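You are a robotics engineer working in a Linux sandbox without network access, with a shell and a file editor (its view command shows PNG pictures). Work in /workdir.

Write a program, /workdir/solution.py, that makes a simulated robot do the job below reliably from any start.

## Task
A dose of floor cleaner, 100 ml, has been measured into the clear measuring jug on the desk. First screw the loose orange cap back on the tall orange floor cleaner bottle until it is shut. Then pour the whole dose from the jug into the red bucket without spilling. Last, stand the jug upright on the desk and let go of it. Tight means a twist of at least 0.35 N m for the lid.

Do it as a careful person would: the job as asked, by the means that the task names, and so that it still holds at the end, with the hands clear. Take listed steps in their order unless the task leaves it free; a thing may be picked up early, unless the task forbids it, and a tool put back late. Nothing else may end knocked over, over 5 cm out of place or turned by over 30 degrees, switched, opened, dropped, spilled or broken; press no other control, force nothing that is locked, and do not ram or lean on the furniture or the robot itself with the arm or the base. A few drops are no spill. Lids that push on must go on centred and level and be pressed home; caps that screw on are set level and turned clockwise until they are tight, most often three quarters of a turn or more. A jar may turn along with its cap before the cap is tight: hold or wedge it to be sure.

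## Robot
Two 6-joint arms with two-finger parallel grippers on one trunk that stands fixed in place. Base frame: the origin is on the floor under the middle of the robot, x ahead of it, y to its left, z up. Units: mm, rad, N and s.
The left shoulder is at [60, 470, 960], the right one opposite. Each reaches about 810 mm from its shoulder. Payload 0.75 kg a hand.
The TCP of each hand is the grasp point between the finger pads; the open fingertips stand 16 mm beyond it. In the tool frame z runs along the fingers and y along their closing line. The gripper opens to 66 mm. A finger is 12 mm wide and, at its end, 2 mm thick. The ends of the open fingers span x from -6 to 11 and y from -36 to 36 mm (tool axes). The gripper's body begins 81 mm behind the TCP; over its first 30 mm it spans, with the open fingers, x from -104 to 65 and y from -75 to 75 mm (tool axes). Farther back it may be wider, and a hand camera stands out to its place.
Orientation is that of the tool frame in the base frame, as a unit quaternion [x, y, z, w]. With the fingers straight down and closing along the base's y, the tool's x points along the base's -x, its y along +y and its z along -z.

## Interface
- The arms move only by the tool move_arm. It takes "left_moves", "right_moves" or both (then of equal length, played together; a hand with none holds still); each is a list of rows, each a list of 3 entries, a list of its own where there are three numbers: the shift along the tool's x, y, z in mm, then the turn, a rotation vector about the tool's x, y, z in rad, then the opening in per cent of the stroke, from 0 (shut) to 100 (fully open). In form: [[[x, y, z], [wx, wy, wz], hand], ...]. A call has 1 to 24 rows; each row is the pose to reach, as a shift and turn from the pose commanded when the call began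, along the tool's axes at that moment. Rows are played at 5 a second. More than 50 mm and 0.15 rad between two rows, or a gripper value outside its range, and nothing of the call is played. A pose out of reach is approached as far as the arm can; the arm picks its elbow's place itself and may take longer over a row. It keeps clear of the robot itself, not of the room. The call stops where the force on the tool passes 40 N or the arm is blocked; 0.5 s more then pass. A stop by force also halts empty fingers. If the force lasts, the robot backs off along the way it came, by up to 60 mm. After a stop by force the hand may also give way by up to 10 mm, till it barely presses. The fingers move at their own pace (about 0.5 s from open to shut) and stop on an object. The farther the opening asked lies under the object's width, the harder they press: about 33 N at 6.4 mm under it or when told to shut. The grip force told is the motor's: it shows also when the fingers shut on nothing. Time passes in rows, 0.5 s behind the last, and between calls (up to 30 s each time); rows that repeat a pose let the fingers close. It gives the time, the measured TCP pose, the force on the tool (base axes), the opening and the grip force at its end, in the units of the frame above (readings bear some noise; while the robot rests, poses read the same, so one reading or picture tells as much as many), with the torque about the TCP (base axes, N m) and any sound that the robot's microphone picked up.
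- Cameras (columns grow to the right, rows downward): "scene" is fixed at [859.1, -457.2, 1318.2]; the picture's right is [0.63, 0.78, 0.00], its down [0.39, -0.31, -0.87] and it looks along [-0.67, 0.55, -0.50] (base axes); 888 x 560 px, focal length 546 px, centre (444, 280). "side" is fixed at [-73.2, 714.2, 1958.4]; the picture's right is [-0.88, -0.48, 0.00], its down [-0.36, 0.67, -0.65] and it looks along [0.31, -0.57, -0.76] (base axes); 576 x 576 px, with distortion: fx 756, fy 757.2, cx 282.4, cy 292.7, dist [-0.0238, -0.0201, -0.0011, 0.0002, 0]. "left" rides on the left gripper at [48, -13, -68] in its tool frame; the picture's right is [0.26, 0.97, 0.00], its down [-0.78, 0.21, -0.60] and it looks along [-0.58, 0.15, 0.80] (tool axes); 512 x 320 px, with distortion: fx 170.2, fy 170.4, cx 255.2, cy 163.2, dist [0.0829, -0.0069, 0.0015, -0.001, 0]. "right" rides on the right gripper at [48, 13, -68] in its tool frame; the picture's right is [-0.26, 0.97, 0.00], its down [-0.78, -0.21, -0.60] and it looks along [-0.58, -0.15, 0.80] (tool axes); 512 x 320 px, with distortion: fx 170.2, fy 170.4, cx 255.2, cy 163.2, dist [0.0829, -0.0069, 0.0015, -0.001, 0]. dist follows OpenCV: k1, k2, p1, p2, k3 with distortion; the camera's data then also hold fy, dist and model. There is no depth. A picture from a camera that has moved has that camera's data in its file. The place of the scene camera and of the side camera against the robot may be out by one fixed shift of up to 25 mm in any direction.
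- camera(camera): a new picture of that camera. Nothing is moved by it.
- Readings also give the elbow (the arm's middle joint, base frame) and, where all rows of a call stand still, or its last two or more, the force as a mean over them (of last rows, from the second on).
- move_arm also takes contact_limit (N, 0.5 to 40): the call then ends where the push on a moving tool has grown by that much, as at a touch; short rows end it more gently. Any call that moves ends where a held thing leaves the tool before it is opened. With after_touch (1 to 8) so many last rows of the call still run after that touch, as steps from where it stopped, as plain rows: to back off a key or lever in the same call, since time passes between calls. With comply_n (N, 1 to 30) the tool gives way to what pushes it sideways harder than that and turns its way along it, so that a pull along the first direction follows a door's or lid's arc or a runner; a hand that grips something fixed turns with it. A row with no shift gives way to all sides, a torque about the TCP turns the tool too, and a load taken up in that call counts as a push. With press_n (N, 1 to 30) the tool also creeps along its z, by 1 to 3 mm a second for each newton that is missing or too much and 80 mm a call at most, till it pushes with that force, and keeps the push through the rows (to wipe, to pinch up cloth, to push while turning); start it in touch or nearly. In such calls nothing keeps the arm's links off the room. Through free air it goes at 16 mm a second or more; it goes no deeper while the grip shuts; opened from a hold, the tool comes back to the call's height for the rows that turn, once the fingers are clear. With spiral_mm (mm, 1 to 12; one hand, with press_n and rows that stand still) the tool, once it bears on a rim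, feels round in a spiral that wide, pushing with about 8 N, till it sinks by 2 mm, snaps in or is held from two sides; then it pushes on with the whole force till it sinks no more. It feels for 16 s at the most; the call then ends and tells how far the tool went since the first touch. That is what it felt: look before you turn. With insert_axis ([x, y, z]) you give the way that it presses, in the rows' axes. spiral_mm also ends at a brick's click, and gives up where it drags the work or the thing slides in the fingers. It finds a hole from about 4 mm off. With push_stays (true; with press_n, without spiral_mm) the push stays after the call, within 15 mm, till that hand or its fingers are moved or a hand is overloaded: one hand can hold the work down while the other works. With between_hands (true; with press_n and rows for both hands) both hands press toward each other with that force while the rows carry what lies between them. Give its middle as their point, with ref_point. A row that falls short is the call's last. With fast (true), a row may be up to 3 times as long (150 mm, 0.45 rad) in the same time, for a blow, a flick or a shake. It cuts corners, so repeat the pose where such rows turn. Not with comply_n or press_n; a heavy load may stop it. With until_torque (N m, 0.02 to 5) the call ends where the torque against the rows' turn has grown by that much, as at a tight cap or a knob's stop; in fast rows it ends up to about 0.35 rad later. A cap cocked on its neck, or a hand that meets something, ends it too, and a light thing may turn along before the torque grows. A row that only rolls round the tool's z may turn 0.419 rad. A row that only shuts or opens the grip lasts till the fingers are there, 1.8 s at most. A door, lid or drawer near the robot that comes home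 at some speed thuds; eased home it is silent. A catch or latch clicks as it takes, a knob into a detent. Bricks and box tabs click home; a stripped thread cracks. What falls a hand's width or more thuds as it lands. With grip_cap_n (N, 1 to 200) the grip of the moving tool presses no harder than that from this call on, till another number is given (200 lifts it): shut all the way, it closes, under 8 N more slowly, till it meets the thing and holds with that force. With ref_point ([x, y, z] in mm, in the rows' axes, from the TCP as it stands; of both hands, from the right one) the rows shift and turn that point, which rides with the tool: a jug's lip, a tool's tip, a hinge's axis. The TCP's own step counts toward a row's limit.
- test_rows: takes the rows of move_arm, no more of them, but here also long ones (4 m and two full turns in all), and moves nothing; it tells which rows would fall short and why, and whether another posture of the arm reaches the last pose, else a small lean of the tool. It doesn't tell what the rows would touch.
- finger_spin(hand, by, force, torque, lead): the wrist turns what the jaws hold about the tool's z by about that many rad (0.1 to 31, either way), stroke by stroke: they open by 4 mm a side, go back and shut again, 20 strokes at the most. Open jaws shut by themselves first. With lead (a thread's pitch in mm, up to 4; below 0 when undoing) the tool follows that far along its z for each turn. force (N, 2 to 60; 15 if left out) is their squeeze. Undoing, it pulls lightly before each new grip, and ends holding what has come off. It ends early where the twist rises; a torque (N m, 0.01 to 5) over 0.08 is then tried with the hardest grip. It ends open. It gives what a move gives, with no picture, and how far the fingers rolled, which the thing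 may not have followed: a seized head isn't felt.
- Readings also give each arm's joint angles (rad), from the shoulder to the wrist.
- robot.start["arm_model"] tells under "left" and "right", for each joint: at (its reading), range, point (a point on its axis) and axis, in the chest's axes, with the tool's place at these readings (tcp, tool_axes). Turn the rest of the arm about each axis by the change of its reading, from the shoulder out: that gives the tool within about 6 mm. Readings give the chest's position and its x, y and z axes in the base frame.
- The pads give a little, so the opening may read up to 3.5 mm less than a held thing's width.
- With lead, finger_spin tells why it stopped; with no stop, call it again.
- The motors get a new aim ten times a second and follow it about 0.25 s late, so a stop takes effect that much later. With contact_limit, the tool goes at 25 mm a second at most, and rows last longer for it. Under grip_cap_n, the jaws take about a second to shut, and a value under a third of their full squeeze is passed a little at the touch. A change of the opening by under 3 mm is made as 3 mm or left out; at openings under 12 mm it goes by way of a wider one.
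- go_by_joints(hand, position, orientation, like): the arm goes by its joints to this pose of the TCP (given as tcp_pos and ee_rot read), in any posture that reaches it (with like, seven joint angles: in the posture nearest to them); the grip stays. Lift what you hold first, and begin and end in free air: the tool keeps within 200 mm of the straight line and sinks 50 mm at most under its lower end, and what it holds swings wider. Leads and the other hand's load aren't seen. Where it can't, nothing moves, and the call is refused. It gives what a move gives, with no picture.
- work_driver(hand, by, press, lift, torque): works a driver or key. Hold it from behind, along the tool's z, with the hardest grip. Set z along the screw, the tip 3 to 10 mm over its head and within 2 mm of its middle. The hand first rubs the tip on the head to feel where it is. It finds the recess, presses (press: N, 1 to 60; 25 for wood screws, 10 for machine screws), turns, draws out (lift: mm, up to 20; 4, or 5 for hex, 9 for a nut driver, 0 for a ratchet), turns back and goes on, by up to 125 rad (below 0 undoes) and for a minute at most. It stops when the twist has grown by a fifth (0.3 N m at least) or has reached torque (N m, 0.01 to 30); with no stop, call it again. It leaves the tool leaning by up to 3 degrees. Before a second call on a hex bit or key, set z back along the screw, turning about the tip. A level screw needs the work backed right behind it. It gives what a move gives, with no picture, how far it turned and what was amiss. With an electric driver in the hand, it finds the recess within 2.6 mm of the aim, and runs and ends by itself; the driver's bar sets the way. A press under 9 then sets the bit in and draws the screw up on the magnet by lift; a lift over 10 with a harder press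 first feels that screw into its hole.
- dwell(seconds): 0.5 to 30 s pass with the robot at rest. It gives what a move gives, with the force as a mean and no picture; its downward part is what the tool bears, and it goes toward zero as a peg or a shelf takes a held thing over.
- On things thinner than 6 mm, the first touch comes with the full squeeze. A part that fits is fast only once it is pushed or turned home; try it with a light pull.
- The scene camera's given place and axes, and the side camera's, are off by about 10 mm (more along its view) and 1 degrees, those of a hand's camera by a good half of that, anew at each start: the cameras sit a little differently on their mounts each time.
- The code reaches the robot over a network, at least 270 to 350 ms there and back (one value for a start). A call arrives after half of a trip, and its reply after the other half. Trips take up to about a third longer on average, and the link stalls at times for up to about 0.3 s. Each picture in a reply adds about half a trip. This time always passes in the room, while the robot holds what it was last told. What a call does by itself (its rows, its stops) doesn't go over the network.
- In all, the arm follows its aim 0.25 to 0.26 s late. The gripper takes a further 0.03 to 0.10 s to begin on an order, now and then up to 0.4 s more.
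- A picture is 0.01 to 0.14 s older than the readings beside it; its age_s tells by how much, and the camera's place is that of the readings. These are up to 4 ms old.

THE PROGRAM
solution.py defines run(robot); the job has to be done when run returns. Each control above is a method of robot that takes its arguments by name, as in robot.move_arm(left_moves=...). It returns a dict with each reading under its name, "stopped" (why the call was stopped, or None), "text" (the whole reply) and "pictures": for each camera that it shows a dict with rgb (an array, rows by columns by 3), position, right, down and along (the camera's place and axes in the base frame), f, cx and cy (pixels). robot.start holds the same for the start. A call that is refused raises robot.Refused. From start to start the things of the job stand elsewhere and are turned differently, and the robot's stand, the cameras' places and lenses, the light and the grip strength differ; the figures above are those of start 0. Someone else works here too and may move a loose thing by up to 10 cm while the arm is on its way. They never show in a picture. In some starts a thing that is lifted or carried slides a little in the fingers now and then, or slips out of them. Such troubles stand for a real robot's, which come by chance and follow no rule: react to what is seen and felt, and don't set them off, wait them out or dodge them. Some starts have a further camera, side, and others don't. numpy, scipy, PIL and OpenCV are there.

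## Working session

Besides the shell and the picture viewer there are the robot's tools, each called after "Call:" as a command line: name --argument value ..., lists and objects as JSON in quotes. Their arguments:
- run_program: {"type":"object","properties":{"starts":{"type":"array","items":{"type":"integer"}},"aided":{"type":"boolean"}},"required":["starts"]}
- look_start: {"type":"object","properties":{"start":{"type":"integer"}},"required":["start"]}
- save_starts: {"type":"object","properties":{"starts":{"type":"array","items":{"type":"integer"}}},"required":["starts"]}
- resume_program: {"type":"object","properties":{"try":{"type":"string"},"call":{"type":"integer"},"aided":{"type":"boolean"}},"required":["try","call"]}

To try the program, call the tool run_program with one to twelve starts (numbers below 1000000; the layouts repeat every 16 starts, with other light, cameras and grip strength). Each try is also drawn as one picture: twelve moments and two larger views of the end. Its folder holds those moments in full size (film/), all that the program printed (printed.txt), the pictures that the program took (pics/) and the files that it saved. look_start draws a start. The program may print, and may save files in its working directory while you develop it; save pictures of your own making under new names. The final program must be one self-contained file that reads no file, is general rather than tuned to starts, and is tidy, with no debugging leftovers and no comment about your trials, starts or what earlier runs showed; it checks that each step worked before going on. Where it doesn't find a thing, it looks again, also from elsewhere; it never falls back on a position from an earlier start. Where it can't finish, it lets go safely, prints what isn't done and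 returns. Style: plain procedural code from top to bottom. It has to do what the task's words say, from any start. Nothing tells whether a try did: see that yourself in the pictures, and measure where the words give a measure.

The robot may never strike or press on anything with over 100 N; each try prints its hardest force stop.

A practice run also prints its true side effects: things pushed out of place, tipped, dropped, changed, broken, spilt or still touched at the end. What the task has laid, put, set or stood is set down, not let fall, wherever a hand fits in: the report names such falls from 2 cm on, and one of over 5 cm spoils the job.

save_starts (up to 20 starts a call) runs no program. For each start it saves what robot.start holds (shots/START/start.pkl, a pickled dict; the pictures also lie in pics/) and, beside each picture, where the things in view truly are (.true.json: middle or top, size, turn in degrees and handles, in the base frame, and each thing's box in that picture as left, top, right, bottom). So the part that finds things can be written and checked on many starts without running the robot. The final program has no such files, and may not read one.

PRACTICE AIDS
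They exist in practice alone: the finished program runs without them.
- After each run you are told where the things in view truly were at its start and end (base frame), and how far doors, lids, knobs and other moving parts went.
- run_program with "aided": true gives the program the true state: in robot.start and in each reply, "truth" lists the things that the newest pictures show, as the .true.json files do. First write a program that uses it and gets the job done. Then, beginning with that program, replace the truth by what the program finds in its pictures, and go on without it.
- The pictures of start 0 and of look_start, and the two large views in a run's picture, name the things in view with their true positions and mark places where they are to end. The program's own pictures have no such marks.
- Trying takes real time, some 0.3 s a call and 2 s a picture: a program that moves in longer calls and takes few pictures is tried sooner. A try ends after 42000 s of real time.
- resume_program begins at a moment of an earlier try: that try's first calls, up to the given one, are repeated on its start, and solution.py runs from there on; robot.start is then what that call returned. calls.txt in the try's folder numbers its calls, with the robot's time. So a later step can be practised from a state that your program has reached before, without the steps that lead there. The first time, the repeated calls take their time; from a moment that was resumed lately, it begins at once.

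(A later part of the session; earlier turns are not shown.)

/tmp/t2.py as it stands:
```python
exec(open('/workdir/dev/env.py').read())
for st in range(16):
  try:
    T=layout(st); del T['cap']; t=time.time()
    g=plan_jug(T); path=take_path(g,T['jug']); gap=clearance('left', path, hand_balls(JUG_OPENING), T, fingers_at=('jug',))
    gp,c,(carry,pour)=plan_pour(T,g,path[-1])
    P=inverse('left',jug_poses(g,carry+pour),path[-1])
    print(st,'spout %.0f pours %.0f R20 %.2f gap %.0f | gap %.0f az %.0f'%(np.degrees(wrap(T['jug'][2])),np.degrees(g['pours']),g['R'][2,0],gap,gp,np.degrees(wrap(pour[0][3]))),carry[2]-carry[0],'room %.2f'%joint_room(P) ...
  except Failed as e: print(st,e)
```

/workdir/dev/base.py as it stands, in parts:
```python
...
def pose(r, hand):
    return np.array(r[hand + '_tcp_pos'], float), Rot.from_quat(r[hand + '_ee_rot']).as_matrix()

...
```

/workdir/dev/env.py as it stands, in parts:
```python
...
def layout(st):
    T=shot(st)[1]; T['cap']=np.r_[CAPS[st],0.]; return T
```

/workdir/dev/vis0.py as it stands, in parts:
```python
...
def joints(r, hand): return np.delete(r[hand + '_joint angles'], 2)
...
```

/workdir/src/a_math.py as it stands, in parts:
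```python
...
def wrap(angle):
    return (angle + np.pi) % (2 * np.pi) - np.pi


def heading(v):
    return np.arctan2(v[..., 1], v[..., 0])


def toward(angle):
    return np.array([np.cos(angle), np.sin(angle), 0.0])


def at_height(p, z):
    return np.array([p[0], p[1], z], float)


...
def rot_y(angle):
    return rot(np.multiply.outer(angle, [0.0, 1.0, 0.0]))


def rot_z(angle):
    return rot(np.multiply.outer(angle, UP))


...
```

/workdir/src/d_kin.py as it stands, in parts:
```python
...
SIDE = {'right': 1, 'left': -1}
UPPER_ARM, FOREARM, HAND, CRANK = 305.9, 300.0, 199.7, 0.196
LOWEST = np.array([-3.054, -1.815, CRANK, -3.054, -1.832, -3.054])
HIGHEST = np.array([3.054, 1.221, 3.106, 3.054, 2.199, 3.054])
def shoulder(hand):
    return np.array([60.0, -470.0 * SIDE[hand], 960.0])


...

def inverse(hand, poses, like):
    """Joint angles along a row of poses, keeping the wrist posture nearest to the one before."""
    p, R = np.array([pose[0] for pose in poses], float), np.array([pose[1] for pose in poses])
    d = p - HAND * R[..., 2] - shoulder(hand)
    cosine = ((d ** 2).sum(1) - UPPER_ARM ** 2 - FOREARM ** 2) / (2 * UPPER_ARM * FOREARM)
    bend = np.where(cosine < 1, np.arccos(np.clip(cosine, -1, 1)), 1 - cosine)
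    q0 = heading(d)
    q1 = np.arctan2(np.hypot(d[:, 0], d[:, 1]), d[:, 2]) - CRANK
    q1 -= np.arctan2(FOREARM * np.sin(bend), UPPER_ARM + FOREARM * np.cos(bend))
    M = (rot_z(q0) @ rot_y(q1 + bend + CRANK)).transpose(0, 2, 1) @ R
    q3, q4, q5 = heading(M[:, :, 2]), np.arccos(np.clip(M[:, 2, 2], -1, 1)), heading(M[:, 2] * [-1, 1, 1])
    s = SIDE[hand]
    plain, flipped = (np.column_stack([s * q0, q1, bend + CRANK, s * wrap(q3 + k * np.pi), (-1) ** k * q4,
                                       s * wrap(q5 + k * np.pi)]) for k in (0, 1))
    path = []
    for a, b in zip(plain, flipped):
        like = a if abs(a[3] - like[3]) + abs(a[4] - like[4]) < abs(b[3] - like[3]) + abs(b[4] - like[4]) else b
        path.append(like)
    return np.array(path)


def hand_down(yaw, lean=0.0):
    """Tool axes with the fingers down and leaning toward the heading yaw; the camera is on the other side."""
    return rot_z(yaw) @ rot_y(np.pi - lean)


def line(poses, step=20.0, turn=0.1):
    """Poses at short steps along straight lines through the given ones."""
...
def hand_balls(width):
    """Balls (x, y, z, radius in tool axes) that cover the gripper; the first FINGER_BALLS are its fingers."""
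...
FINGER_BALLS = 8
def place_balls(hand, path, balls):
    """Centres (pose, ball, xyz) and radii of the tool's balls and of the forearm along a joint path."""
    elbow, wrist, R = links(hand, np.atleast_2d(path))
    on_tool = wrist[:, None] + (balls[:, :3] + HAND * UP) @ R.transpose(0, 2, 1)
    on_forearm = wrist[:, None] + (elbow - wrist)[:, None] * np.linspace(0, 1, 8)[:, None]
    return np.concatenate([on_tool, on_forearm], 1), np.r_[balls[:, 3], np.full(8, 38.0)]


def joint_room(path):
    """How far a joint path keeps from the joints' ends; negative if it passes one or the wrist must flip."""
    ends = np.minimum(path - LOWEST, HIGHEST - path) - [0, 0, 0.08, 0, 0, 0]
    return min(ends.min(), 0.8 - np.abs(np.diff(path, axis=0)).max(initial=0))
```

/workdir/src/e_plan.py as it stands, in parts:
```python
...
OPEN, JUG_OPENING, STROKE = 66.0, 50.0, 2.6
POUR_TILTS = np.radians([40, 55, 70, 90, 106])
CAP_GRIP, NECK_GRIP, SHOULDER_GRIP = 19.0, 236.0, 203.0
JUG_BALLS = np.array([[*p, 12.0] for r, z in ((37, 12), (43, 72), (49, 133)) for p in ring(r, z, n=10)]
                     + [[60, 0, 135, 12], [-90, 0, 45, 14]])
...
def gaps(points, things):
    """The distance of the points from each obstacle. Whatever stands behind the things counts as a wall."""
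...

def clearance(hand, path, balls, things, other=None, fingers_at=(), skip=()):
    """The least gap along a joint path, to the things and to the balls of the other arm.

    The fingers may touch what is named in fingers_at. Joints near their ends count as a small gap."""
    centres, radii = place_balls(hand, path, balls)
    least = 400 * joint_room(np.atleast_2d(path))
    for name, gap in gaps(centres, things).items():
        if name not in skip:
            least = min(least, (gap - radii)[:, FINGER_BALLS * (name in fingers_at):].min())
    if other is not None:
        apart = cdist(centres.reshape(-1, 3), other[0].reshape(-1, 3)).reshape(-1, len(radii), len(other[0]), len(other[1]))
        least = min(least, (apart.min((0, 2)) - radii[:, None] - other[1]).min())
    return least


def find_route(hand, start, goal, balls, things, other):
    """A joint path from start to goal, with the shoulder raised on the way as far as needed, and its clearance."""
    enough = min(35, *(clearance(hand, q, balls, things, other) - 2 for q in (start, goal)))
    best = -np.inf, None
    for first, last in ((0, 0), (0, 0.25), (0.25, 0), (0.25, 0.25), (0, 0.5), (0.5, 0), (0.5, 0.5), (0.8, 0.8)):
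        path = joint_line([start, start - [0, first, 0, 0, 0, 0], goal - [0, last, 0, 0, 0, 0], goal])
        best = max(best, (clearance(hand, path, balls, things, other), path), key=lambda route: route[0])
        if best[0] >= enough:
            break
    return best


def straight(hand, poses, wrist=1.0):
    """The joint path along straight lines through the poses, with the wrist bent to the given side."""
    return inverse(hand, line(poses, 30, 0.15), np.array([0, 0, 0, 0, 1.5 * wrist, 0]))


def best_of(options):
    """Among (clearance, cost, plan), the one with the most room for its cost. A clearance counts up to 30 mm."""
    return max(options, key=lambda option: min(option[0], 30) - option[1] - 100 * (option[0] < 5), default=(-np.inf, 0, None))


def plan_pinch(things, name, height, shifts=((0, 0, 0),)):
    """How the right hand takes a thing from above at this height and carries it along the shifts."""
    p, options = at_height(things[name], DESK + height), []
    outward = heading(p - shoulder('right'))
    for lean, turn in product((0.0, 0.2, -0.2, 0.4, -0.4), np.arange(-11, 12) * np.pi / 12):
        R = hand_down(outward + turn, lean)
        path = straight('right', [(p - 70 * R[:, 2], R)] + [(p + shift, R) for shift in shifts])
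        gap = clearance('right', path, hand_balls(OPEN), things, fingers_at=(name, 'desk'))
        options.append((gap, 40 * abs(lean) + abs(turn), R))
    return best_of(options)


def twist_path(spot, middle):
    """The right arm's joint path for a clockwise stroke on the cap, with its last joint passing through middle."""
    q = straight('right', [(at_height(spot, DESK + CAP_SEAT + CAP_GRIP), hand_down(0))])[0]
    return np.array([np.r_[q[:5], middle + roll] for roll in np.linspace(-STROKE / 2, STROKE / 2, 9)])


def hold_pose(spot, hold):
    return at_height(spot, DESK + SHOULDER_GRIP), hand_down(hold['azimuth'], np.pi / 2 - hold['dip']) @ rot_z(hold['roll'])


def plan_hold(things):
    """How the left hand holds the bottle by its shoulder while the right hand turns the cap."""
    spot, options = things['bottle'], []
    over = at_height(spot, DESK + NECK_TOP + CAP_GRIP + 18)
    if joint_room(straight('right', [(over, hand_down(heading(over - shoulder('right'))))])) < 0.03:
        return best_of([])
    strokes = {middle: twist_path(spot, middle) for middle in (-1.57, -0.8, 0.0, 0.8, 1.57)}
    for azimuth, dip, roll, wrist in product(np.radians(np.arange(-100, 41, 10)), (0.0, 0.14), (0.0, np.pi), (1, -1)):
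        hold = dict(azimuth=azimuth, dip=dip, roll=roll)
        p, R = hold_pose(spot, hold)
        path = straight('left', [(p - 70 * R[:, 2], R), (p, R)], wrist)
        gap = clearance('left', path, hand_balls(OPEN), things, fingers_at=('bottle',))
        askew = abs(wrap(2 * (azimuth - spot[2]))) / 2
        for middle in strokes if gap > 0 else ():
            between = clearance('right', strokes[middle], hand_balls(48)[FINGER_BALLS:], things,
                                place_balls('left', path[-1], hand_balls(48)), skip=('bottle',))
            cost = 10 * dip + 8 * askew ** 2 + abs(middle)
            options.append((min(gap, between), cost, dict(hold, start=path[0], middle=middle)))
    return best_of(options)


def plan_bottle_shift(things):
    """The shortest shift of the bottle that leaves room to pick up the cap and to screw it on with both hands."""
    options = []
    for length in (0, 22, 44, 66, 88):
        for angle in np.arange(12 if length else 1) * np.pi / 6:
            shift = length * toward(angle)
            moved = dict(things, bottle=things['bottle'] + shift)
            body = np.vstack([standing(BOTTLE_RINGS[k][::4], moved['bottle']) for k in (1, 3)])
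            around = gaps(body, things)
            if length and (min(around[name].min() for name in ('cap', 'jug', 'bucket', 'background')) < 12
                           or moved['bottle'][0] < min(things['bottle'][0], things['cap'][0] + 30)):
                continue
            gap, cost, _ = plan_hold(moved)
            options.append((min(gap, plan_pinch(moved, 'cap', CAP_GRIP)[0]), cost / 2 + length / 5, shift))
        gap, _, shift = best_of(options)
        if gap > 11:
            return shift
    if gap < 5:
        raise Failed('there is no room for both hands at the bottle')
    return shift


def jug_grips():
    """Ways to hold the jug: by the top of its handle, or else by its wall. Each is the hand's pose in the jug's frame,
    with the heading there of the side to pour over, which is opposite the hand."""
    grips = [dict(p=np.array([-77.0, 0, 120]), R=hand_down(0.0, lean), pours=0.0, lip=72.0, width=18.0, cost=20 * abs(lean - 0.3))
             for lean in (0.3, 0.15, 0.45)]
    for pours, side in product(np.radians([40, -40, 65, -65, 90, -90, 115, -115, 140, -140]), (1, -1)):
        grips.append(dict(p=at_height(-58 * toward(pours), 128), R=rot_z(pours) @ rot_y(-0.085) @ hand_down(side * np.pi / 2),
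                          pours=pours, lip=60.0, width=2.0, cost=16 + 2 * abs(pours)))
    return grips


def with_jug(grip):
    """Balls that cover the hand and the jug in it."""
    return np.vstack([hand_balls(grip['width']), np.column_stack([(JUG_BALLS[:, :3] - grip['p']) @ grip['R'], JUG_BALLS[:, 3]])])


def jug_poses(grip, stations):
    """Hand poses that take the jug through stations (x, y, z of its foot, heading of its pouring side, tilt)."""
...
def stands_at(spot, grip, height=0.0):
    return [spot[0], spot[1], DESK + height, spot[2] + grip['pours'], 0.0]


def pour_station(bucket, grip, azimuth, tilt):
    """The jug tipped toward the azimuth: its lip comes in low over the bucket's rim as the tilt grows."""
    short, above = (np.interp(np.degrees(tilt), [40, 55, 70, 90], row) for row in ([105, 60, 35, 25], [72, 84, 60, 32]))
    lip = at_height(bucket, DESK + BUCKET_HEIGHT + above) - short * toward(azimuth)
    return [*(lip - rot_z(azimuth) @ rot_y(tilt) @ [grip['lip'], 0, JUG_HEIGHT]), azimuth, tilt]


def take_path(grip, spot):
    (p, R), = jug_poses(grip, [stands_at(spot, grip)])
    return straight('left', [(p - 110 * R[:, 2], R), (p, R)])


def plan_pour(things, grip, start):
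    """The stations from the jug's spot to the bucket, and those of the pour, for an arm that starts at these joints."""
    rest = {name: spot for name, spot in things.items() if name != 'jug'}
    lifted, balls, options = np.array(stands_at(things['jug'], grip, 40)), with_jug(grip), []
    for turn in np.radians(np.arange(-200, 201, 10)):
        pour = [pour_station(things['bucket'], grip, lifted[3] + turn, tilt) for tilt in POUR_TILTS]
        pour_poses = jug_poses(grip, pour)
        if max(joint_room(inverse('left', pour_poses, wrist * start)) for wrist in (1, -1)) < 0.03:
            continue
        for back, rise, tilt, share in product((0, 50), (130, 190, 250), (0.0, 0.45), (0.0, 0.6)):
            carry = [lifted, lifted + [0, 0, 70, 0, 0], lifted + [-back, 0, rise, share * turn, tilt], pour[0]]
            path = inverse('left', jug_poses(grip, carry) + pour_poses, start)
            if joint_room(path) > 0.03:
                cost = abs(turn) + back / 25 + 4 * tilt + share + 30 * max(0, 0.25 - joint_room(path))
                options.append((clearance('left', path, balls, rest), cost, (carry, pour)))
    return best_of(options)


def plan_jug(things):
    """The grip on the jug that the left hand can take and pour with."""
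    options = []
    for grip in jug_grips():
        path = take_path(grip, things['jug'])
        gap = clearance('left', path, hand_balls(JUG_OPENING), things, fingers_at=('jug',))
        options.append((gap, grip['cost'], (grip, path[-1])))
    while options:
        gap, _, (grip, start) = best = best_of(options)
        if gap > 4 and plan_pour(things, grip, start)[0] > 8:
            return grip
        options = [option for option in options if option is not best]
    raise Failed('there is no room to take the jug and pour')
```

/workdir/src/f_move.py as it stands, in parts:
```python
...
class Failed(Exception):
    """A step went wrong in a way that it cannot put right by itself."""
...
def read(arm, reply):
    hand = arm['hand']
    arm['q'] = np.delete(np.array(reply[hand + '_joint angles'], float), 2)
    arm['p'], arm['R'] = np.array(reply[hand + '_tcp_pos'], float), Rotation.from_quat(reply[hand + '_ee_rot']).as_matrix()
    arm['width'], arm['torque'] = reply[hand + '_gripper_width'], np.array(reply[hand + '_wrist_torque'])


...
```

```bash
cd /workdir && cat > /tmp/t.py <<'E'
exec(open('/workdir/dev/env.py').read())
for st in (10,12,4):
    T=layout(st); del T['cap']; rest={n:s for n,s in T.items() if n!='jug'}
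    for g in (jug_grips()[2],jug_grips()[3]):
      print('layout',st,g['width'])
      for az in range(0,360,30):
        pour=[pour_station(T['bucket'],g,np.radians(az),t) for t in POUR_TILTS]
        out=[]
        for wr in (1,-1):
            P=inverse('left',jug_poses(g,pour),np.array([0,0,0,0,wr*1.5,0]))
            E=np.minimum(P-LOWEST,HIGHEST-P)-[0,0,.08,0,0,0]; i,j=np.unravel_index(E[:,:5].argmin(),(len(E),5))
            c,r=place_balls('left',P,with_jug(g)); G={n:(x-r).min() for n,x in gaps(c,rest).items()}; n=min(G,key=G.get)
            out.append((E[:,:5].min(),'j%d@%.1f %.2f q6[%.1f %.1f] %s %.0f'%(j,i/len(P),E[i,j],P[0,5],P[-1,5],n,G[n])))
        print('  ',az,max(out)[1])
E
python3 /tmp/t.py
```

```text
layout 10 18.0
   0 j4@0.7 -0.53 q6[1.0 2.3] bucket 24
   30 j4@0.9 -0.17 q6[1.7 1.6] bucket 32
   60 j4@0.0 0.25 q6[2.2 1.4] bucket 32
   90 j2@0.0 -0.43 q6[2.6 1.4] bucket -10
   120 j2@0.0 -0.71 q6[2.9 1.5] bucket -42
   150 j2@0.0 -0.79 q6[-3.1 -1.7] bucket -51
   180 j2@0.0 -0.65 q6[0.3 1.7] bucket -35
   210 j2@0.0 -0.33 q6[0.7 1.7] background -8
   240 j4@0.9 0.15 q6[-2.0 -1.5] background 29
   270 j4@0.9 -0.27 q6[-1.5 -1.7] bucket 32
   300 j4@0.7 -0.63 q6[-0.8 -2.5] bucket 17
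   330 j4@0.6 -0.88 q6[0.1 3.0] bucket 2
layout 10 2.0
   0 j4@0.8 -0.51 q6[2.5 -2.6] bucket 26
   30 j4@0.9 -0.17 q6[3.0 3.1] bucket 26
   60 j4@0.9 0.22 q6[-2.8 2.8] bucket 26
   90 j2@0.0 0.57 q6[-2.4 2.6] bucket 26
   120 j2@0.0 0.28 q6[-1.9 2.3] background 26
   150 j3@0.9 0.10 q6[-1.5 1.4] background 8
   180 j2@0.0 0.36 q6[-1.1 0.7] background 8
   210 j4@0.9 0.52 q6[-0.7 0.5] background 8
   240 j4@0.9 0.11 q6[-0.2 0.3] background 25
   270 j4@0.9 -0.27 q6[0.3 -0.0] bucket 26
   300 j4@0.7 -0.61 q6[0.9 -0.8] bucket 26
   330 j4@0.6 -0.88 q6[1.7 -1.7] bucket -9
layout 12 18.0
   0 j4@0.6 -0.58 q6[0.9 2.5] bucket -12
   30 j4@0.6 -0.20 q6[1.6 2.1] bucket 27
   60 j2@0.0 -0.17 q6[2.1 1.5] bucket 29
   90 j2@0.0 -0.63 q6[2.5 1.5] bucket -27
   120 j2@0.0 -0.96 q6[2.9 1.5] bucket -69
   150 j2@0.0 -1.08 q6[-3.1 2.0] bucket -89
   180 j2@0.0 -0.95 q6[0.3 1.7] bucket -68
   210 j2@0.0 -0.61 q6[0.6 1.7] bucket -25
   240 j2@0.0 -0.15 q6[-2.1 -1.5] bucket 31
   270 j4@0.6 -0.22 q6[-1.5 -2.1] bucket 26
   300 j4@0.6 -0.59 q6[-0.9 -2.6] bucket -13
   330 j4@0.6 -0.90 q6[0.0 3.1] bucket -29
layout 12 2.0
   0 j4@0.4 -0.53 q6[2.4 -2.2] bucket -21
   30 j4@0.9 -0.16 q6[3.0 -2.9] bucket 26
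   60 j4@0.9 0.21 q6[-2.8 2.9] bucket 26
   90 j2@0.0 0.01 q6[0.8 -0.5] bucket 26
   120 j2@0.0 -0.24 q6[1.2 -0.8] bucket 3
   150 j2@0.0 -0.30 q6[-1.6 -1.6] bucket -4
   180 j2@0.0 -0.24 q6[1.9 -2.4] background -0
   210 j2@0.0 0.07 q6[2.3 -2.7] background 12
   240 j4@0.9 0.19 q6[-0.3 0.2] bucket 26
   270 j4@0.9 -0.17 q6[0.2 -0.2] bucket 26
   300 j4@0.4 -0.55 q6[0.8 -1.0] bucket -22
   330 j4@0.4 -0.87 q6[1.6 -1.6] bucket -40
layout 4 18.0
   0 j4@0.6 -0.65 q6[0.8 2.6] bucket -6
   30 j4@0.8 -0.27 q6[1.5 2.1] bucket 31
   60 j4@0.9 0.14 q6[2.0 1.5] bucket 32
   90 j2@0.0 -0.41 q6[2.5 1.4] bucket -4
   120 j2@0.0 -0.76 q6[2.8 1.5] bucket -47
   150 j2@0.0 -0.92 q6[3.1 1.6] bucket -65
   180 j2@0.0 -0.84 q6[0.2 1.7] bucket -56
   210 j2@0.0 -0.55 q6[0.6 1.7] bucket -24
   240 j2@0.0 -0.13 q6[-2.2 -1.5] background 26
   270 j4@0.9 -0.14 q6[-1.7 -1.7] bucket 32
   300 j4@0.6 -0.52 q6[-1.1 -2.4] bucket 10
   330 j4@0.6 -0.88 q6[-0.2 -3.0] bucket -19
layout 4 2.0
   0 j4@0.6 -0.62 q6[2.2 -2.1] bucket -17
   30 j4@0.9 -0.25 q6[2.9 -3.0] bucket 26
   60 j4@0.9 0.11 q6[-2.9 2.9] bucket 26
   90 j2@0.0 0.50 q6[-2.5 2.7] bucket 26
   120 j2@0.0 -0.08 q6[1.2 -0.7] background 22
   150 j2@0.0 -0.16 q6[-1.6 1.8] background 1
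   180 j2@0.0 -0.12 q6[1.9 -2.3] background 4
   210 j2@0.0 0.37 q6[-0.8 0.5] background 8
   240 j4@0.9 0.25 q6[-0.4 0.3] background 24
   270 j4@0.9 -0.14 q6[0.1 0.0] bucket 26
   300 j4@0.6 -0.49 q6[0.7 -0.8] bucket -3
   330 j4@0.5 -0.87 q6[1.4 -1.5] bucket -30
```

```bash
cd /workdir && python3 - <<'E'
s=open('src/e_plan.py').read()
a=s.index('def pour_station'); b=s.index('def take_path')
s=s[:a]+'''def pour_stations(bucket, grip, outward, swing):
    """The jug tips sideways to the arm's outward heading, and its lip comes in low over the bucket's rim."""
    stations = []
    for tilt, aside, short, above in POUR:
        tilt, azimuth = np.radians(tilt), outward + swing * np.radians(aside)
        lip = at_height(bucket, DESK + BUCKET_HEIGHT + above) - short * toward(azimuth) - 25 * toward(outward)
        stations.append([*(lip - rot_z(azimuth) @ rot_y(tilt) @ [grip['lip'], 0, JUG_HEIGHT]), azimuth, tilt])
    return stations


'''+s[b:]
s=s.replace("POUR_TILTS = np.radians([40, 55, 70, 90, 106])","""# Each stage of the pour: the jug's tilt and heading in degrees, and how far its lip is short of and above the bucket's middle.
POUR = ((35, 65, 115, 68), (55, 85, 60, 82), (70, 100, 35, 60), (90, 105, 20, 34), (106, 105, 20, 34))""")
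a=s.index('def plan_pour'); b=s.index('def plan_jug')
s=s[:a]+'''def plan_pour(things, grip, start):
    """The stations from the jug's spot to the bucket, and those of the pour, for an arm that starts at these joints."""
    rest = {name: spot for name, spot in things.items() if name != 'jug'}
    lifted, balls, options = np.array(stands_at(things['jug'], grip, 40)), with_jug(grip), []
    outward = heading(at_height(things['bucket'], 0) - shoulder('left'))
    for swing, laps in product((1.0, 0.9, 1.1, -1.0, -0.9, -1.1), (-1, 0, 1)):
        pour = pour_stations(things['bucket'], grip, outward + 2 * np.pi * laps, swing)
        turn, pour_poses = pour[0][3] - lifted[3], jug_poses(grip, pour)
        for back, rise, tilt, share in product((0, 50), (130, 190, 250), (0.0, 0.4), (0.0, 0.7)) if abs(turn) < 4 else ():
            carry = [lifted, lifted + [0, 0, 70, 0, 0], lifted + [-back, 0, rise, share * turn, tilt], pour[0]]
            path = inverse('left', jug_poses(grip, carry) + pour_poses, start)
            if joint_room(path) > 0.03:
                cost = abs(turn) + back / 25 + 4 * tilt + share + 30 * max(0, 0.25 - joint_room(path))
                options.append((clearance('left', path, balls, rest), cost, (carry, pour)))
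    return best_of(options)


'''+s[b:]
s=s.replace("lifted, balls, options = np.array(stands_at(things['jug'], grip, 40))","lifted, balls, options = np.array(stands_at(things['jug'], grip, 40))").replace("spot[2] + grip['pours'], 0.0]","wrap(spot[2] + grip['pours']), 0.0]")
open('src/e_plan.py','w').write(s)
E
python3 /tmp/t2.py
```

```text
0 spout 0 pours 0 R20 -0.43 gap 29 | gap 27 az 29 [  0.   0. 190.   0.   0.] room 0.27 step 0.13 0.2s
1 spout 0 pours 0 R20 -0.43 gap 29 | gap 18 az 27 [  0.   0. 190.   0.   0.] room 0.26 step 0.09 0.3s
2 there is no room to take the jug and pour
3 spout 4 pours 0 R20 -0.43 gap 29 | gap 19 az 27 [  0.   0. 250.   0.   0.] room 0.25 step 0.22 0.3s
4 there is no room to take the jug and pour
5 there is no room to take the jug and pour
6 there is no room to take the jug and pour
7 spout -171 pours -115 R20 -0.00 gap 5 | gap 16 az 44 [-50.   0. 130.   0.   0.] room 0.31 step 0.24 0.5s
8 spout 0 pours 0 R20 -0.43 gap 29 | gap 22 az 40 [  0.   0. 190.   0.   0.] room 0.36 step 0.09 0.3s
9 spout -7 pours 0 R20 -0.43 gap 29 | gap 27 az 21 [-50.   0. 190.   0.   0.] room 0.35 step 0.10 0.2s
10 there is no room to take the jug and pour
11 there is no room to take the jug and pour
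12 there is no room to take the jug and pour
13 spout 0 pours 0 R20 -0.43 gap 29 | gap 12 az 28 [  0.   0. 190.   0.   0.] room 0.32 step 0.11 0.2s
14 spout 0 pours 0 R20 -0.43 gap 29 | gap 12 az 39 [  0.   0. 130.   0.   0.] room 0.37 step 0.09 0.3s
15 there is no room to take the jug and pour
```

```bash
cd /workdir && cat > /tmp/t.py <<'E'
exec(open('/workdir/dev/env.py').read())
def why(P,balls,T,fa=()):
    c,r=place_balls('left',P,balls); G={n:(x-r)[:,8*(n in fa):] for n,x in gaps(c,T).items()}; n=min(G,key=lambda n:G[n].min()); i,b=np.unravel_index(G[n].argmin(),G[n].shape)
    return '%s %.0f @%d/%d ball %d room %.2f'%(n,G[n].min(),i,len(P),b+8*(n in fa),joint_room(P))
for st in (10,12,4,6,15):
    T=layout(st); del T['cap']; rest={n:s for n,s in T.items() if n!='jug'}; g=jug_grips()[2]
    P=take_path(g,T['jug']); print(st,'take',why(P,hand_balls(50),T,('jug',)))
    o=heading(at_height(T['bucket'], 0) - shoulder('left')); pour=pour_stations(T['bucket'],g,o,1.); L=np.array(stands_at(T['jug'],g,40))
    print('  pour',why(inverse('left',jug_poses(g,pour),P[-1]),with_jug(g),rest))
    for via in ([0,0,190,0,0],[0,0,250,0,0],[-50,0,250,0,0]): print('  carry',why(inverse('left',jug_poses(g,[L,L+[0,0,70,0,0],L+via,pour[0]]),P[-1]),with_jug(g),rest))
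for st in (2,5,11):
    T=layout(st); del T['cap']; print(st,T['jug'])
    for g in jug_grips()[3:]:
        P=take_path(g,T['jug'])
        if joint_room(P)>-.1 and clearance('left',P,hand_balls(50),T,fingers_at=('jug',))>-25: print('  ',round(np.degrees(g['pours'])),why(P,hand_balls(50),T,('jug',)),P[-1][5].round(1))
E
python3 /tmp/t.py
```

```text
10 take jug 29 @4/5 ball 8 room 0.71
  pour bucket 34 @14/19 ball 52 room 0.34
  carry bucket 3 @3/20 ball 44 room 0.37
  carry bucket 3 @3/22 ball 44 room 0.26
  carry bucket 3 @3/21 ball 44 room 0.27
12 take jug 29 @4/5 ball 9 room 0.66
  pour bucket 34 @14/19 ball 52 room 0.25
  carry bucket 3 @3/20 ball 44 room 0.31
  carry bucket 3 @3/22 ball 44 room 0.16
  carry bucket 3 @3/21 ball 44 room 0.20
4 take jug 29 @4/5 ball 8 room 0.73
  pour bucket 34 @14/19 ball 52 room 0.30
  carry bucket 3 @3/20 ball 44 room 0.36
  carry bucket 3 @3/22 ball 44 room 0.27
  carry bucket 3 @3/21 ball 44 room 0.29
6 take jug 29 @4/5 ball 8 room 0.24
  pour bucket 34 @14/19 ball 52 room 0.35
  carry bottle 6 @0/22 ball 52 room -0.39
  carry bottle 6 @0/24 ball 52 room -0.61
  carry bottle 6 @0/23 ball 52 room -0.57
15 take jug 29 @4/5 ball 8 room 0.71
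  pour bucket 34 @14/19 ball 52 room 0.34
  carry bucket 3 @3/20 ball 44 room 0.37
  carry bucket 3 @3/22 ball 44 room 0.26
  carry bucket 3 @3/21 ball 44 room 0.27
2 [414.34  64.97   3.21]
   40 bucket -24 @3/5 ball 17 room 0.46 -0.1
   115 bucket -24 @3/5 ball 16 room 0.71 -1.8
   140 bucket -6 @3/5 ball 16 room 0.71 -1.3
   -140 bottle 22 @4/5 ball 16 room 0.11 -2.9
   -140 bottle -13 @4/5 ball 18 room 0.43 0.2
5 [456.41  33.79   3.02]
11 [336.3    0.74   3.16]
   40 bucket -4 @3/5 ball 17 room 0.47 0.0
   115 bucket -3 @3/5 ball 16 room 0.70 -1.7
   140 bucket 17 @3/5 ball 16 room 0.68 -1.1
   -140 jug 25 @4/5 ball 8 room 0.13 -2.8
   -140 jug 25 @4/5 ball 9 room 0.13 0.3
```

```bash
cd /workdir && python3 - <<'E'
s=open('src/e_plan.py').read()
s=s.replace("""    for pours, side in product(np.radians([40, -40, 65, -65, 90, -90, 115, -115, 140, -140]), (1, -1)):
        grips.append(dict(p=at_height(-58 * toward(pours), 128), R=rot_z(pours) @ rot_y(-0.085) @ hand_down(side * np.pi / 2),
                          pours=pours, lip=60.0, width=2.0, cost=16 + 2 * abs(pours)))""",
"""    for pours, side, lean in product(np.radians([40, -40, 65, -65, 90, -90, 115, -115, 138, -138]), (1, -1), (0, 0.22, -0.22)):
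        R = rot_z(pours) @ rot_y(-0.085) @ hand_down(side * np.pi / 2, lean)
        grips.append(dict(p=at_height(-58 * toward(pours), 128), R=R, pours=pours, lip=60.0, width=2.0,
                          cost=20 + 2 * abs(pours) + 20 * abs(lean)))""")
a=s.index('def plan_pour'); b=s.index('def plan_jug')
s=s[:a]+'''def plan_pour(things, grip, start):
    """The stations from the jug's spot to the bucket, and those of the pour, for an arm that starts at these joints."""
    rest = {name: spot for name, spot in things.items() if name != 'jug'}
    lifted, balls, options = np.array(stands_at(things['jug'], grip, 25)), with_jug(grip), []
    outward = heading(at_height(things['bucket'], 0) - shoulder('left'))
    for swing, laps in product((1.0, 1.15, -1.0), (-1, 0, 1)):
        pour = pour_stations(things['bucket'], grip, outward + 2 * np.pi * laps, swing)
        turn, pour_poses = pour[0][3] - lifted[3], jug_poses(grip, pour)
        for back, rise, share in product(STEPS_BACK, (150, 210, 270), (0.0, 0.7)) if abs(turn) < 4 else ():
            carry = [lifted, lifted + [*back, 85, 0, 0], lifted + [*back, rise, share * turn, 0.3 * share], pour[0]]
            path = inverse('left', jug_poses(grip, carry) + pour_poses, start)
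            if joint_room(path) > 0.03:
                cost = abs(turn) + np.hypot(*back) / 25 + share + 30 * max(0, 0.25 - joint_room(path))
                options.append((clearance('left', path, balls, rest), cost, (carry, pour)))
    return best_of(options)


'''+s[b:]
s=s.replace("JUG_BALLS = ","STEPS_BACK = ((0, 0), (0, -25), (-30, -20), (-60, 0), (-50, 50))\nJUG_BALLS = ",1)
s=s.replace("if gap > 4 and plan_pour(things, grip, start)[0] > 8:","if gap > 4 and plan_pour(things, grip, start)[0] > 4:")
open('src/e_plan.py','w').write(s)
E
python3 /tmp/t2.py
```

```text
0 spout 0 pours 0 R20 -0.43 gap 29 | gap 25 az 29 [  0.   0. 210.   0.   0.] room 0.27 step 0.14 0.2s
1 spout 0 pours 0 R20 -0.43 gap 29 | gap 24 az 33 [-60.   0. 150.   0.   0.] room 0.33 step 0.09 0.2s
2 there is no room to take the jug and pour
3 spout 4 pours 0 R20 -0.43 gap 29 | gap 25 az 34 [  0. -25. 210.   0.   0.] room 0.32 step 0.14 0.2s
4 spout 0 pours 0 R20 -0.43 gap 29 | gap 25 az 40 [  0. -25. 210.   0.   0.] room 0.30 step 0.10 0.2s
5 there is no room to take the jug and pour
6 there is no room to take the jug and pour
7 spout -171 pours -115 R20 -0.22 gap 21 | gap 25 az 47 [-30. -20. 150.   0.   0.] room 0.36 step 0.25 0.3s
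8 spout 0 pours 0 R20 -0.43 gap 29 | gap 25 az 40 [  0. -25. 150.   0.   0.] room 0.36 step 0.09 0.2s
9 spout -7 pours 0 R20 -0.43 gap 29 | gap 24 az 31 [  0.   0. 210.   0.   0.] room 0.24 step 0.13 0.2s
10 spout 0 pours 0 R20 -0.43 gap 29 | gap 25 az 31 [  0. -25. 210.   0.   0.] room 0.34 step 0.11 0.2s
11 spout -179 pours -115 R20 -0.22 gap 21 | gap 25 az 41 [-60.     0.   150.    -0.31   0.21] room 0.39 step 0.13 0.2s
12 spout 0 pours 0 R20 -0.43 gap 29 | gap 25 az 34 [  0. -25. 210.   0.   0.] room 0.25 step 0.13 0.2s
13 spout 0 pours 0 R20 -0.43 gap 29 | gap 25 az 31 [  0. -25. 210.   0.   0.] room 0.22 step 0.18 0.2s
14 spout 0 pours 0 R20 -0.43 gap 29 | gap 25 az 39 [  0. -25. 150.   0.   0.] room 0.37 step 0.09 0.2s
15 spout 0 pours 0 R20 -0.43 gap 29 | gap 25 az 31 [  0. -25. 210.   0.   0.] room 0.34 step 0.11 0.2s
```

```bash
cd /workdir && cat > /tmp/t.py <<'E'
exec(open('/workdir/dev/env.py').read())
def why(P,balls,T,fa=()):
    c,r=place_balls('left',P,balls); G={n:(x-r)[:,8*(n in fa):] for n,x in gaps(c,T).items()}; n=min(G,key=lambda n:G[n].min()); i,b=np.unravel_index(G[n].argmin(),G[n].shape)
    E=np.minimum(P-LOWEST,HIGHEST-P)-[0,0,.08,0,0,0]; ii,j=np.unravel_index(E.argmin(),E.shape)
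    return '%s %.0f @%d/%d ball %d room %.2f j%d@%d'%(n,G[n].min(),i,len(P),b+8*(n in fa),joint_room(P),j,ii)
for st in (2,5,6):
    T=layout(st); del T['cap']; print(st,T['jug']); rest={n:s for n,s in T.items() if n!='jug'}
    for g in jug_grips():
        P=take_path(g,T['jug'])
        if joint_room(P)>-.05 and clearance('left',P,hand_balls(50),T,fingers_at=('jug',))>-2:
            print('  ',round(np.degrees(g['pours'])),'%.1f'%g['R'][2,0],why(P,hand_balls(50),T,('jug',)),P[-1][5].round(1),'pour %.0f'%plan_pour(T,g,P[-1])[0])
            o=heading(at_height(T['bucket'], 0) - shoulder('left')); pour=pour_stations(T['bucket'],g,o,1.); L=np.array(stands_at(T['jug'],g,25))
            print('        ',why(inverse('left',jug_poses(g,[L,L+[-50,20,85,0,0],L+[-50,20,210,0,0]]+pour),P[-1]),with_jug(g),rest))
E
python3 /tmp/t.py
```

```text
2 [414.34  64.97   3.21]
   -115 0.2 bottle 15 @4/5 ball 17 room 0.45 j1@4 -2.4 pour -36
         bottle 17 @0/37 ball 17 room -5.38 j5@24
   138 0.2 bucket 17 @3/5 ball 16 room 0.67 j1@4 -1.1 pour -10
         bucket -17 @17/42 ball 53 room -0.06 j4@17
   -138 -0.0 bottle 20 @4/5 ball 16 room 0.14 j5@0 -2.9 pour -35
         bucket 1 @21/36 ball 53 room -5.46 j5@16
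   -138 0.2 jug 21 @4/5 ball 10 room 0.21 j5@0 -2.8 pour -21
         bucket 1 @21/36 ball 53 room -5.42 j5@23
   -138 -0.2 bottle 9 @4/5 ball 18 room 0.57 j1@4 0.3 pour 1
         bucket 1 @21/36 ball 53 room 0.53 j4@35
5 [456.41  33.79   3.02]
   -115 0.2 bottle 10 @4/5 ball 5 room 0.29 j1@4 -2.7 pour -37
         background -12 @0/40 ball 53 room -5.43 j2@9
   -115 -0.2 bottle 12 @4/5 ball 6 room 0.29 j1@4 0.4 pour -12
         background -12 @0/40 ball 53 room -0.19 j2@9
   -138 -0.2 bottle 13 @4/5 ball 18 room 0.45 j1@4 0.0 pour -12
         background -12 @0/39 ball 53 room 0.30 j2@9
6 [ 316.7 -101.     0. ]
   0 -0.4 jug 29 @4/5 ball 8 room 0.24 j1@4 1.5 pour 0
         bottle 0 @0/40 ball 52 room -0.25 j2@9
   -40 -0.0 jug 25 @4/5 ball 8 room 0.37 j1@4 2.1 pour -38
         bottle 0 @0/43 ball 52 room -5.47 j2@10
   -40 0.2 bucket 17 @2/5 ball 18 room 0.45 j1@4 1.9 pour -38
         bottle 0 @0/43 ball 52 room -0.07 j5@30
   -40 -0.0 jug 25 @4/5 ball 9 room 0.37 j1@4 -1.1 pour 0
         bottle 0 @0/43 ball 52 room -0.18 j2@10
   -40 -0.2 jug 21 @4/5 ball 9 room 0.45 j1@4 -1.2 pour 0
         bottle 0 @0/43 ball 52 room 0.21 j2@9
   -65 -0.0 jug 25 @4/5 ball 8 room 0.41 j1@4 1.6 pour -37
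         bottle 0 @0/45 ball 52 room -5.47 j2@12
   -65 -0.2 jug 21 @4/5 ball 8 room 0.39 j1@4 1.7 pour -37
         bottle 0 @0/45 ball 52 room -5.47 j4@18
   -65 0.2 jug 21 @4/5 ball 10 room 0.40 j1@4 1.4 pour -37
         bottle 0 @0/45 ball 52 room -0.09 j2@9
   -65 -0.0 jug 25 @4/5 ball 9 room 0.41 j1@4 -1.6 pour 0
         bottle 0 @0/45 ball 52 room -0.13 j2@12
   -65 -0.2 jug 21 @4/5 ball 9 room 0.40 j1@4 -1.7 pour 0
         bottle 0 @0/45 ball 52 room -0.09 j2@9
   -65 0.2 jug 21 @4/5 ball 11 room 0.39 j1@4 -1.4 pour -inf
         bottle 0 @0/45 ball 52 room -0.31 j4@18
   -90 -0.0 jug 25 @4/5 ball 8 room 0.38 j1@4 1.1 pour -37
         bottle 0 @0/48 ball 52 room -5.47 j2@9
   -90 -0.2 jug 21 @4/5 ball 8 room 0.45 j1@4 1.2 pour -37
         bottle 0 @0/48 ball 52 room -5.47 j4@20
   -90 -0.0 jug 25 @4/5 ball 9 room 0.38 j1@4 -2.1 pour 0
         bottle 0 @0/48 ball 52 room -0.15 j2@9
   -90 0.2 jug 21 @4/5 ball 11 room 0.45 j1@4 -1.9 pour -inf
         bottle 0 @0/48 ball 52 room -0.32 j4@20
   -115 -0.2 jug 21 @4/5 ball 8 room 0.43 j1@4 0.7 pour -38
         bottle 0 @0/51 ball 52 room -5.47 j4@23
   -115 0.2 jug 21 @4/5 ball 11 room 0.43 j1@4 -2.4 pour -inf
         bottle 0 @0/51 ball 52 room -0.34 j4@23
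   -138 0.2 jug 21 @4/5 ball 11 room 0.12 j5@3 -2.9 pour -inf
         bottle 0 @0/55 ball 52 room -0.34 j4@26
```

```bash
cd /workdir && python3 - <<'E'
s=open('src/d_kin.py').read()
a=s.index('def inverse'); b=s.index('def hand_down')
s=s[:a]+'''def inverse(hand, poses):
    """Joint angles for a row of poses, with the elbow up and the wrist bent down. Too far gives an overstretched elbow."""
    p, R = np.array([pose[0] for pose in poses], float), np.array([pose[1] for pose in poses])
    d = p - HAND * R[..., 2] - shoulder(hand)
    cosine = ((d ** 2).sum(1) - UPPER_ARM ** 2 - FOREARM ** 2) / (2 * UPPER_ARM * FOREARM)
    bend = np.where(cosine < 1, np.arccos(np.clip(cosine, -1, 1)), 1 - cosine)
    q0 = heading(d)
    q1 = np.arctan2(np.hypot(d[:, 0], d[:, 1]), d[:, 2]) - CRANK
    q1 -= np.arctan2(FOREARM * np.sin(bend), UPPER_ARM + FOREARM * np.cos(bend))
    M = (rot_z(q0) @ rot_y(q1 + bend + CRANK)).transpose(0, 2, 1) @ R
    q3, q4, q5 = heading(M[:, :, 2]), np.arccos(np.clip(M[:, 2, 2], -1, 1)), heading(M[:, 2] * [-1, 1, 1])
    return np.column_stack([SIDE[hand] * q0, q1, bend + CRANK, SIDE[hand] * q3, q4, SIDE[hand] * q5])


'''+s[b:]
s=s.replace("-3.054, -1.832, -3.054])","-3.054, 0.15, -3.054])").replace("negative if it passes one or the wrist must flip","negative if it passes one or jumps")
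open('src/d_kin.py','w').write(s)

s=open('src/e_plan.py').read()
s=s.replace('''def straight(hand, poses, wrist=1.0):
    """The joint path along straight lines through the poses, with the wrist bent to the given side."""
    return inverse(hand, line(poses, 30, 0.15), np.array([0, 0, 0, 0, 1.5 * wrist, 0]))
''','''def straight(hand, *poses):
    """The joint path along straight lines through the poses."""
    return inverse(hand, line(poses, 30, 0.15))


def backed(pose, distance):
    return pose[0] - distance * pose[1][:, 2], pose[1]
''')
s=s.replace("straight('right', [(p - 70 * R[:, 2], R)] + [(p + shift, R) for shift in shifts])","straight('right', backed((p, R), 70), *((p + shift, R) for shift in shifts))")
s=s.replace("straight('right', [(at_height(spot, DESK + CAP_SEAT + CAP_GRIP), hand_down(0))])","straight('right', (at_height(spot, DESK + CAP_SEAT + CAP_GRIP), hand_down(0)))")
s=s.replace("straight('right', [(over, hand_down(heading(over - shoulder('right'))))])","straight('right', (over, hand_down(heading(over - shoulder('right')))))")
s=s.replace("for azimuth, dip, roll, wrist in product(np.radians(np.arange(-100, 41, 10)), (0.0, 0.14), (0.0, np.pi), (1, -1)):","for azimuth, dip, roll in product(np.radians(np.arange(-100, 41, 10)), (0.0, 0.07, 0.14), (0.0, np.pi)):")
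s=s.replace("""        p, R = hold_pose(spot, hold)
        path = straight('left', [(p - 70 * R[:, 2], R), (p, R)], wrist)
""","""        path = straight('left', backed(hold_pose(spot, hold), 70), hold_pose(spot, hold))
""").replace("dict(hold, start=path[0], middle=middle)","dict(hold, middle=middle)")
s=s.replace('''def take_path(grip, spot):
    (p, R), = jug_poses(grip, [stands_at(spot, grip)])
    return straight('left', [(p - 110 * R[:, 2], R), (p, R)])
''','''def take_pose(spot, grip):
    return jug_poses(grip, [stands_at(spot, grip)])[0]
''')
s=s.replace("        path = take_path(grip, things['jug'])\n","        path = straight('left', backed(take_pose(things['jug'], grip), 110), take_pose(things['jug'], grip))\n")
s=s.replace("def plan_pour(things, grip, start):","def plan_pour(things, grip):").replace(", for an arm that starts at these joints.",".").replace("+ pour_poses, start)","+ pour_poses)")
s=s.replace("(grip, path[-1])))","grip))").replace("gap, _, (grip, start) = best","gap, _, grip = best").replace("plan_pour(things, grip, start)[0]","plan_pour(things, grip)[0]")
s=s.replace("clearance('left', path, balls, rest), cost","clearance('left', path, balls, rest, leaving=True), cost")
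s=s.replace("DESK + BUCKET_HEIGHT + above) -","DESK + BUCKET_HEIGHT + above + 8 * abs(grip['pours'])) -")
a=s.index('def clearance'); b=s.index('def find_route')
s=s[:a]+'''def clearance(hand, path, balls, things, other=None, fingers_at=(), skip=(), leaving=False):
    """The least gap along a joint path, to the things and to the balls of the other arm.

    The fingers may touch what is named in fingers_at. A path that is leaving a tight place is only asked not to come
    closer than it starts. Joints near their ends count as a small gap."""
    centres, radii = place_balls(hand, path, balls)
    least = 400 * joint_room(np.atleast_2d(path))
    for name, gap in gaps(centres, things).items():
        gap = (gap - radii)[:, FINGER_BALLS * (name in fingers_at):]
        if name not in skip:
            least = min(least, gap.min() + leaving * max(0, 15 - gap[0].min()))
    if other is not None:
        apart = cdist(centres.reshape(-1, 3), other[0].reshape(-1, 3)).reshape(-1, len(radii), len(other[0]), len(other[1]))
        least = min(least, (apart.min((0, 2)) - radii[:, None] - other[1]).min())
    return least


'''+s[b:]
s=s.replace("""        gap, _, shift = best_of(options)
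        if gap > 11:
            return shift
    if gap < 5:
        raise Failed('there is no room for both hands at the bottle')
    return shift
""","""        if best_of(options)[0] > 11:
            break
    return best_of(options)
""")
open('src/e_plan.py','w').write(s)
E
cat > /tmp/t2.py <<'E'
exec(open('/workdir/dev/env.py').read())
for st in range(16):
  try:
    T=layout(st); t=time.time()
    if st==6: T['jug'][1]=T['bucket'][1]-208
    g0,_,sh=plan_bottle_shift(T); T=dict(T,bottle=T['bottle']+sh)
    gc,_,R=plan_pinch(T,'cap',CAP_GRIP)
    g,c,p=plan_hold(T); ask=abs(wrap(2*(p['azimuth']-T['bottle'][2])))/2
    o='%2d cap %2.0f lean %4.1f sh %s hold %.0f az %.0f ask %.0f dip %.2f roll %.0f mid %.1f |'%(st,gc,-R[2,0],sh[:2].round(),g,np.degrees(p['azimuth']),np.degrees(ask),p['dip'],p['roll'],p['middle'])
    del T['cap']
    g=plan_jug(T); gp,c,(carry,pour)=plan_pour(T,g)
    P=inverse('left',jug_poses(g,carry+pour))
    print(o,'pours %.0f R20 %.2f gap %.0f'%(np.degrees(g['pours']),g['R'][2,0],gp),(carry[2]-carry[0])[:4],'room %.2f'%joint_room(P),'%.1fs'%(time.time()-t))
  except Failed as e: print(o,e)
E
python3 /tmp/t2.py
```

```text
 0 cap 35 lean  0.0 sh [0. 0.] hold 16 az -20 ask 31 dip 0.00 roll 3 mid 0.0 | pours 0 R20 -0.43 gap 25 [  0.   0. 210.   0.] room 0.27 0.4s
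 1 cap 24 lean -0.2 sh [0. 0.] hold 15 az -10 ask 8 dip 0.07 roll 0 mid 0.0 | pours 0 R20 -0.43 gap 24 [-60.   0. 150.   0.] room 0.33 0.6s
 2 cap 12 lean -0.4 sh [ -0. -66.] hold 23 az -10 ask 10 dip 0.07 roll 3 mid 0.0 | pours -138 R20 -0.00 gap 14 [-60.   0. 150.   0.] room 0.35 2.3s
 3 cap 30 lean  0.0 sh [0. 0.] hold 22 az -30 ask 13 dip 0.00 roll 3 mid 0.0 | pours 0 R20 -0.43 gap 25 [  0. -25. 210.   0.] room 0.32 0.5s
 4 cap 25 lean -0.2 sh [ -0. -44.] hold 22 az -40 ask 12 dip 0.00 roll 3 mid 0.0 | pours 0 R20 -0.43 gap 25 [  0. -25. 210.   0.] room 0.30 2.5s
 5 cap 29 lean  0.2 sh [0. 0.] hold 24 az -30 ask 4 dip 0.00 roll 3 mid 0.0 | pours -138 R20 -0.22 gap 6 [-30. -20. 150.   0.] room 0.09 0.5s
 6 cap 26 lean  0.0 sh [0. 0.] hold 19 az -20 ask 27 dip 0.00 roll 3 mid 0.0 | pours 0 R20 -0.43 gap 25 [  0. -25. 210.   0.] room 0.34 0.5s
 7 cap 29 lean  0.0 sh [0. 0.] hold 23 az -10 ask 19 dip 0.07 roll 3 mid 0.0 | pours -115 R20 -0.22 gap 25 [-30. -20. 150.   0.] room 0.36 0.6s
 8 cap 30 lean  0.2 sh [0. 0.] hold 23 az 0 ask 69 dip 0.00 roll 0 mid 0.0 | pours 0 R20 -0.43 gap 25 [  0. -25. 150.   0.] room 0.36 0.6s
 9 cap 22 lean  0.0 sh [38. 22.] hold 16 az -30 ask 82 dip 0.07 roll 3 mid 0.0 | pours 0 R20 -0.43 gap 24 [  0.   0. 210.   0.] room 0.24 2.7s
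10 cap 29 lean  0.0 sh [0. 0.] hold 25 az -20 ask 81 dip 0.00 roll 3 mid 0.0 | pours 0 R20 -0.43 gap 25 [  0. -25. 210.   0.] room 0.34 0.5s
11 cap 34 lean  0.0 sh [-11. -19.] hold 14 az -20 ask 63 dip 0.00 roll 0 mid 0.0 | pours -115 R20 -0.22 gap 25 [-60.     0.   150.    -0.31] room 0.39 2.1s
12 cap 27 lean  0.0 sh [-44.   0.] hold 24 az -40 ask 77 dip 0.00 roll 0 mid 0.0 | pours 0 R20 -0.43 gap 25 [  0. -25. 210.   0.] room 0.25 2.3s
13 cap 19 lean  0.0 sh [ 0. 22.] hold 16 az -30 ask 69 dip 0.00 roll 0 mid 0.0 | pours 0 R20 -0.43 gap 25 [  0. -25. 210.   0.] room 0.22 2.2s
14 cap 23 lean  0.0 sh [-11. -19.] hold 23 az -30 ask 11 dip 0.00 roll 3 mid 0.0 | pours 0 R20 -0.43 gap 25 [  0. -25. 150.   0.] room 0.37 1.7s
15 cap 25 lean -0.2 sh [22.  0.] hold 27 az -30 ask 86 dip 0.00 roll 3 mid 0.0 | pours 0 R20 -0.43 gap 25 [  0. -25. 210.   0.] room 0.34 2.4s
```

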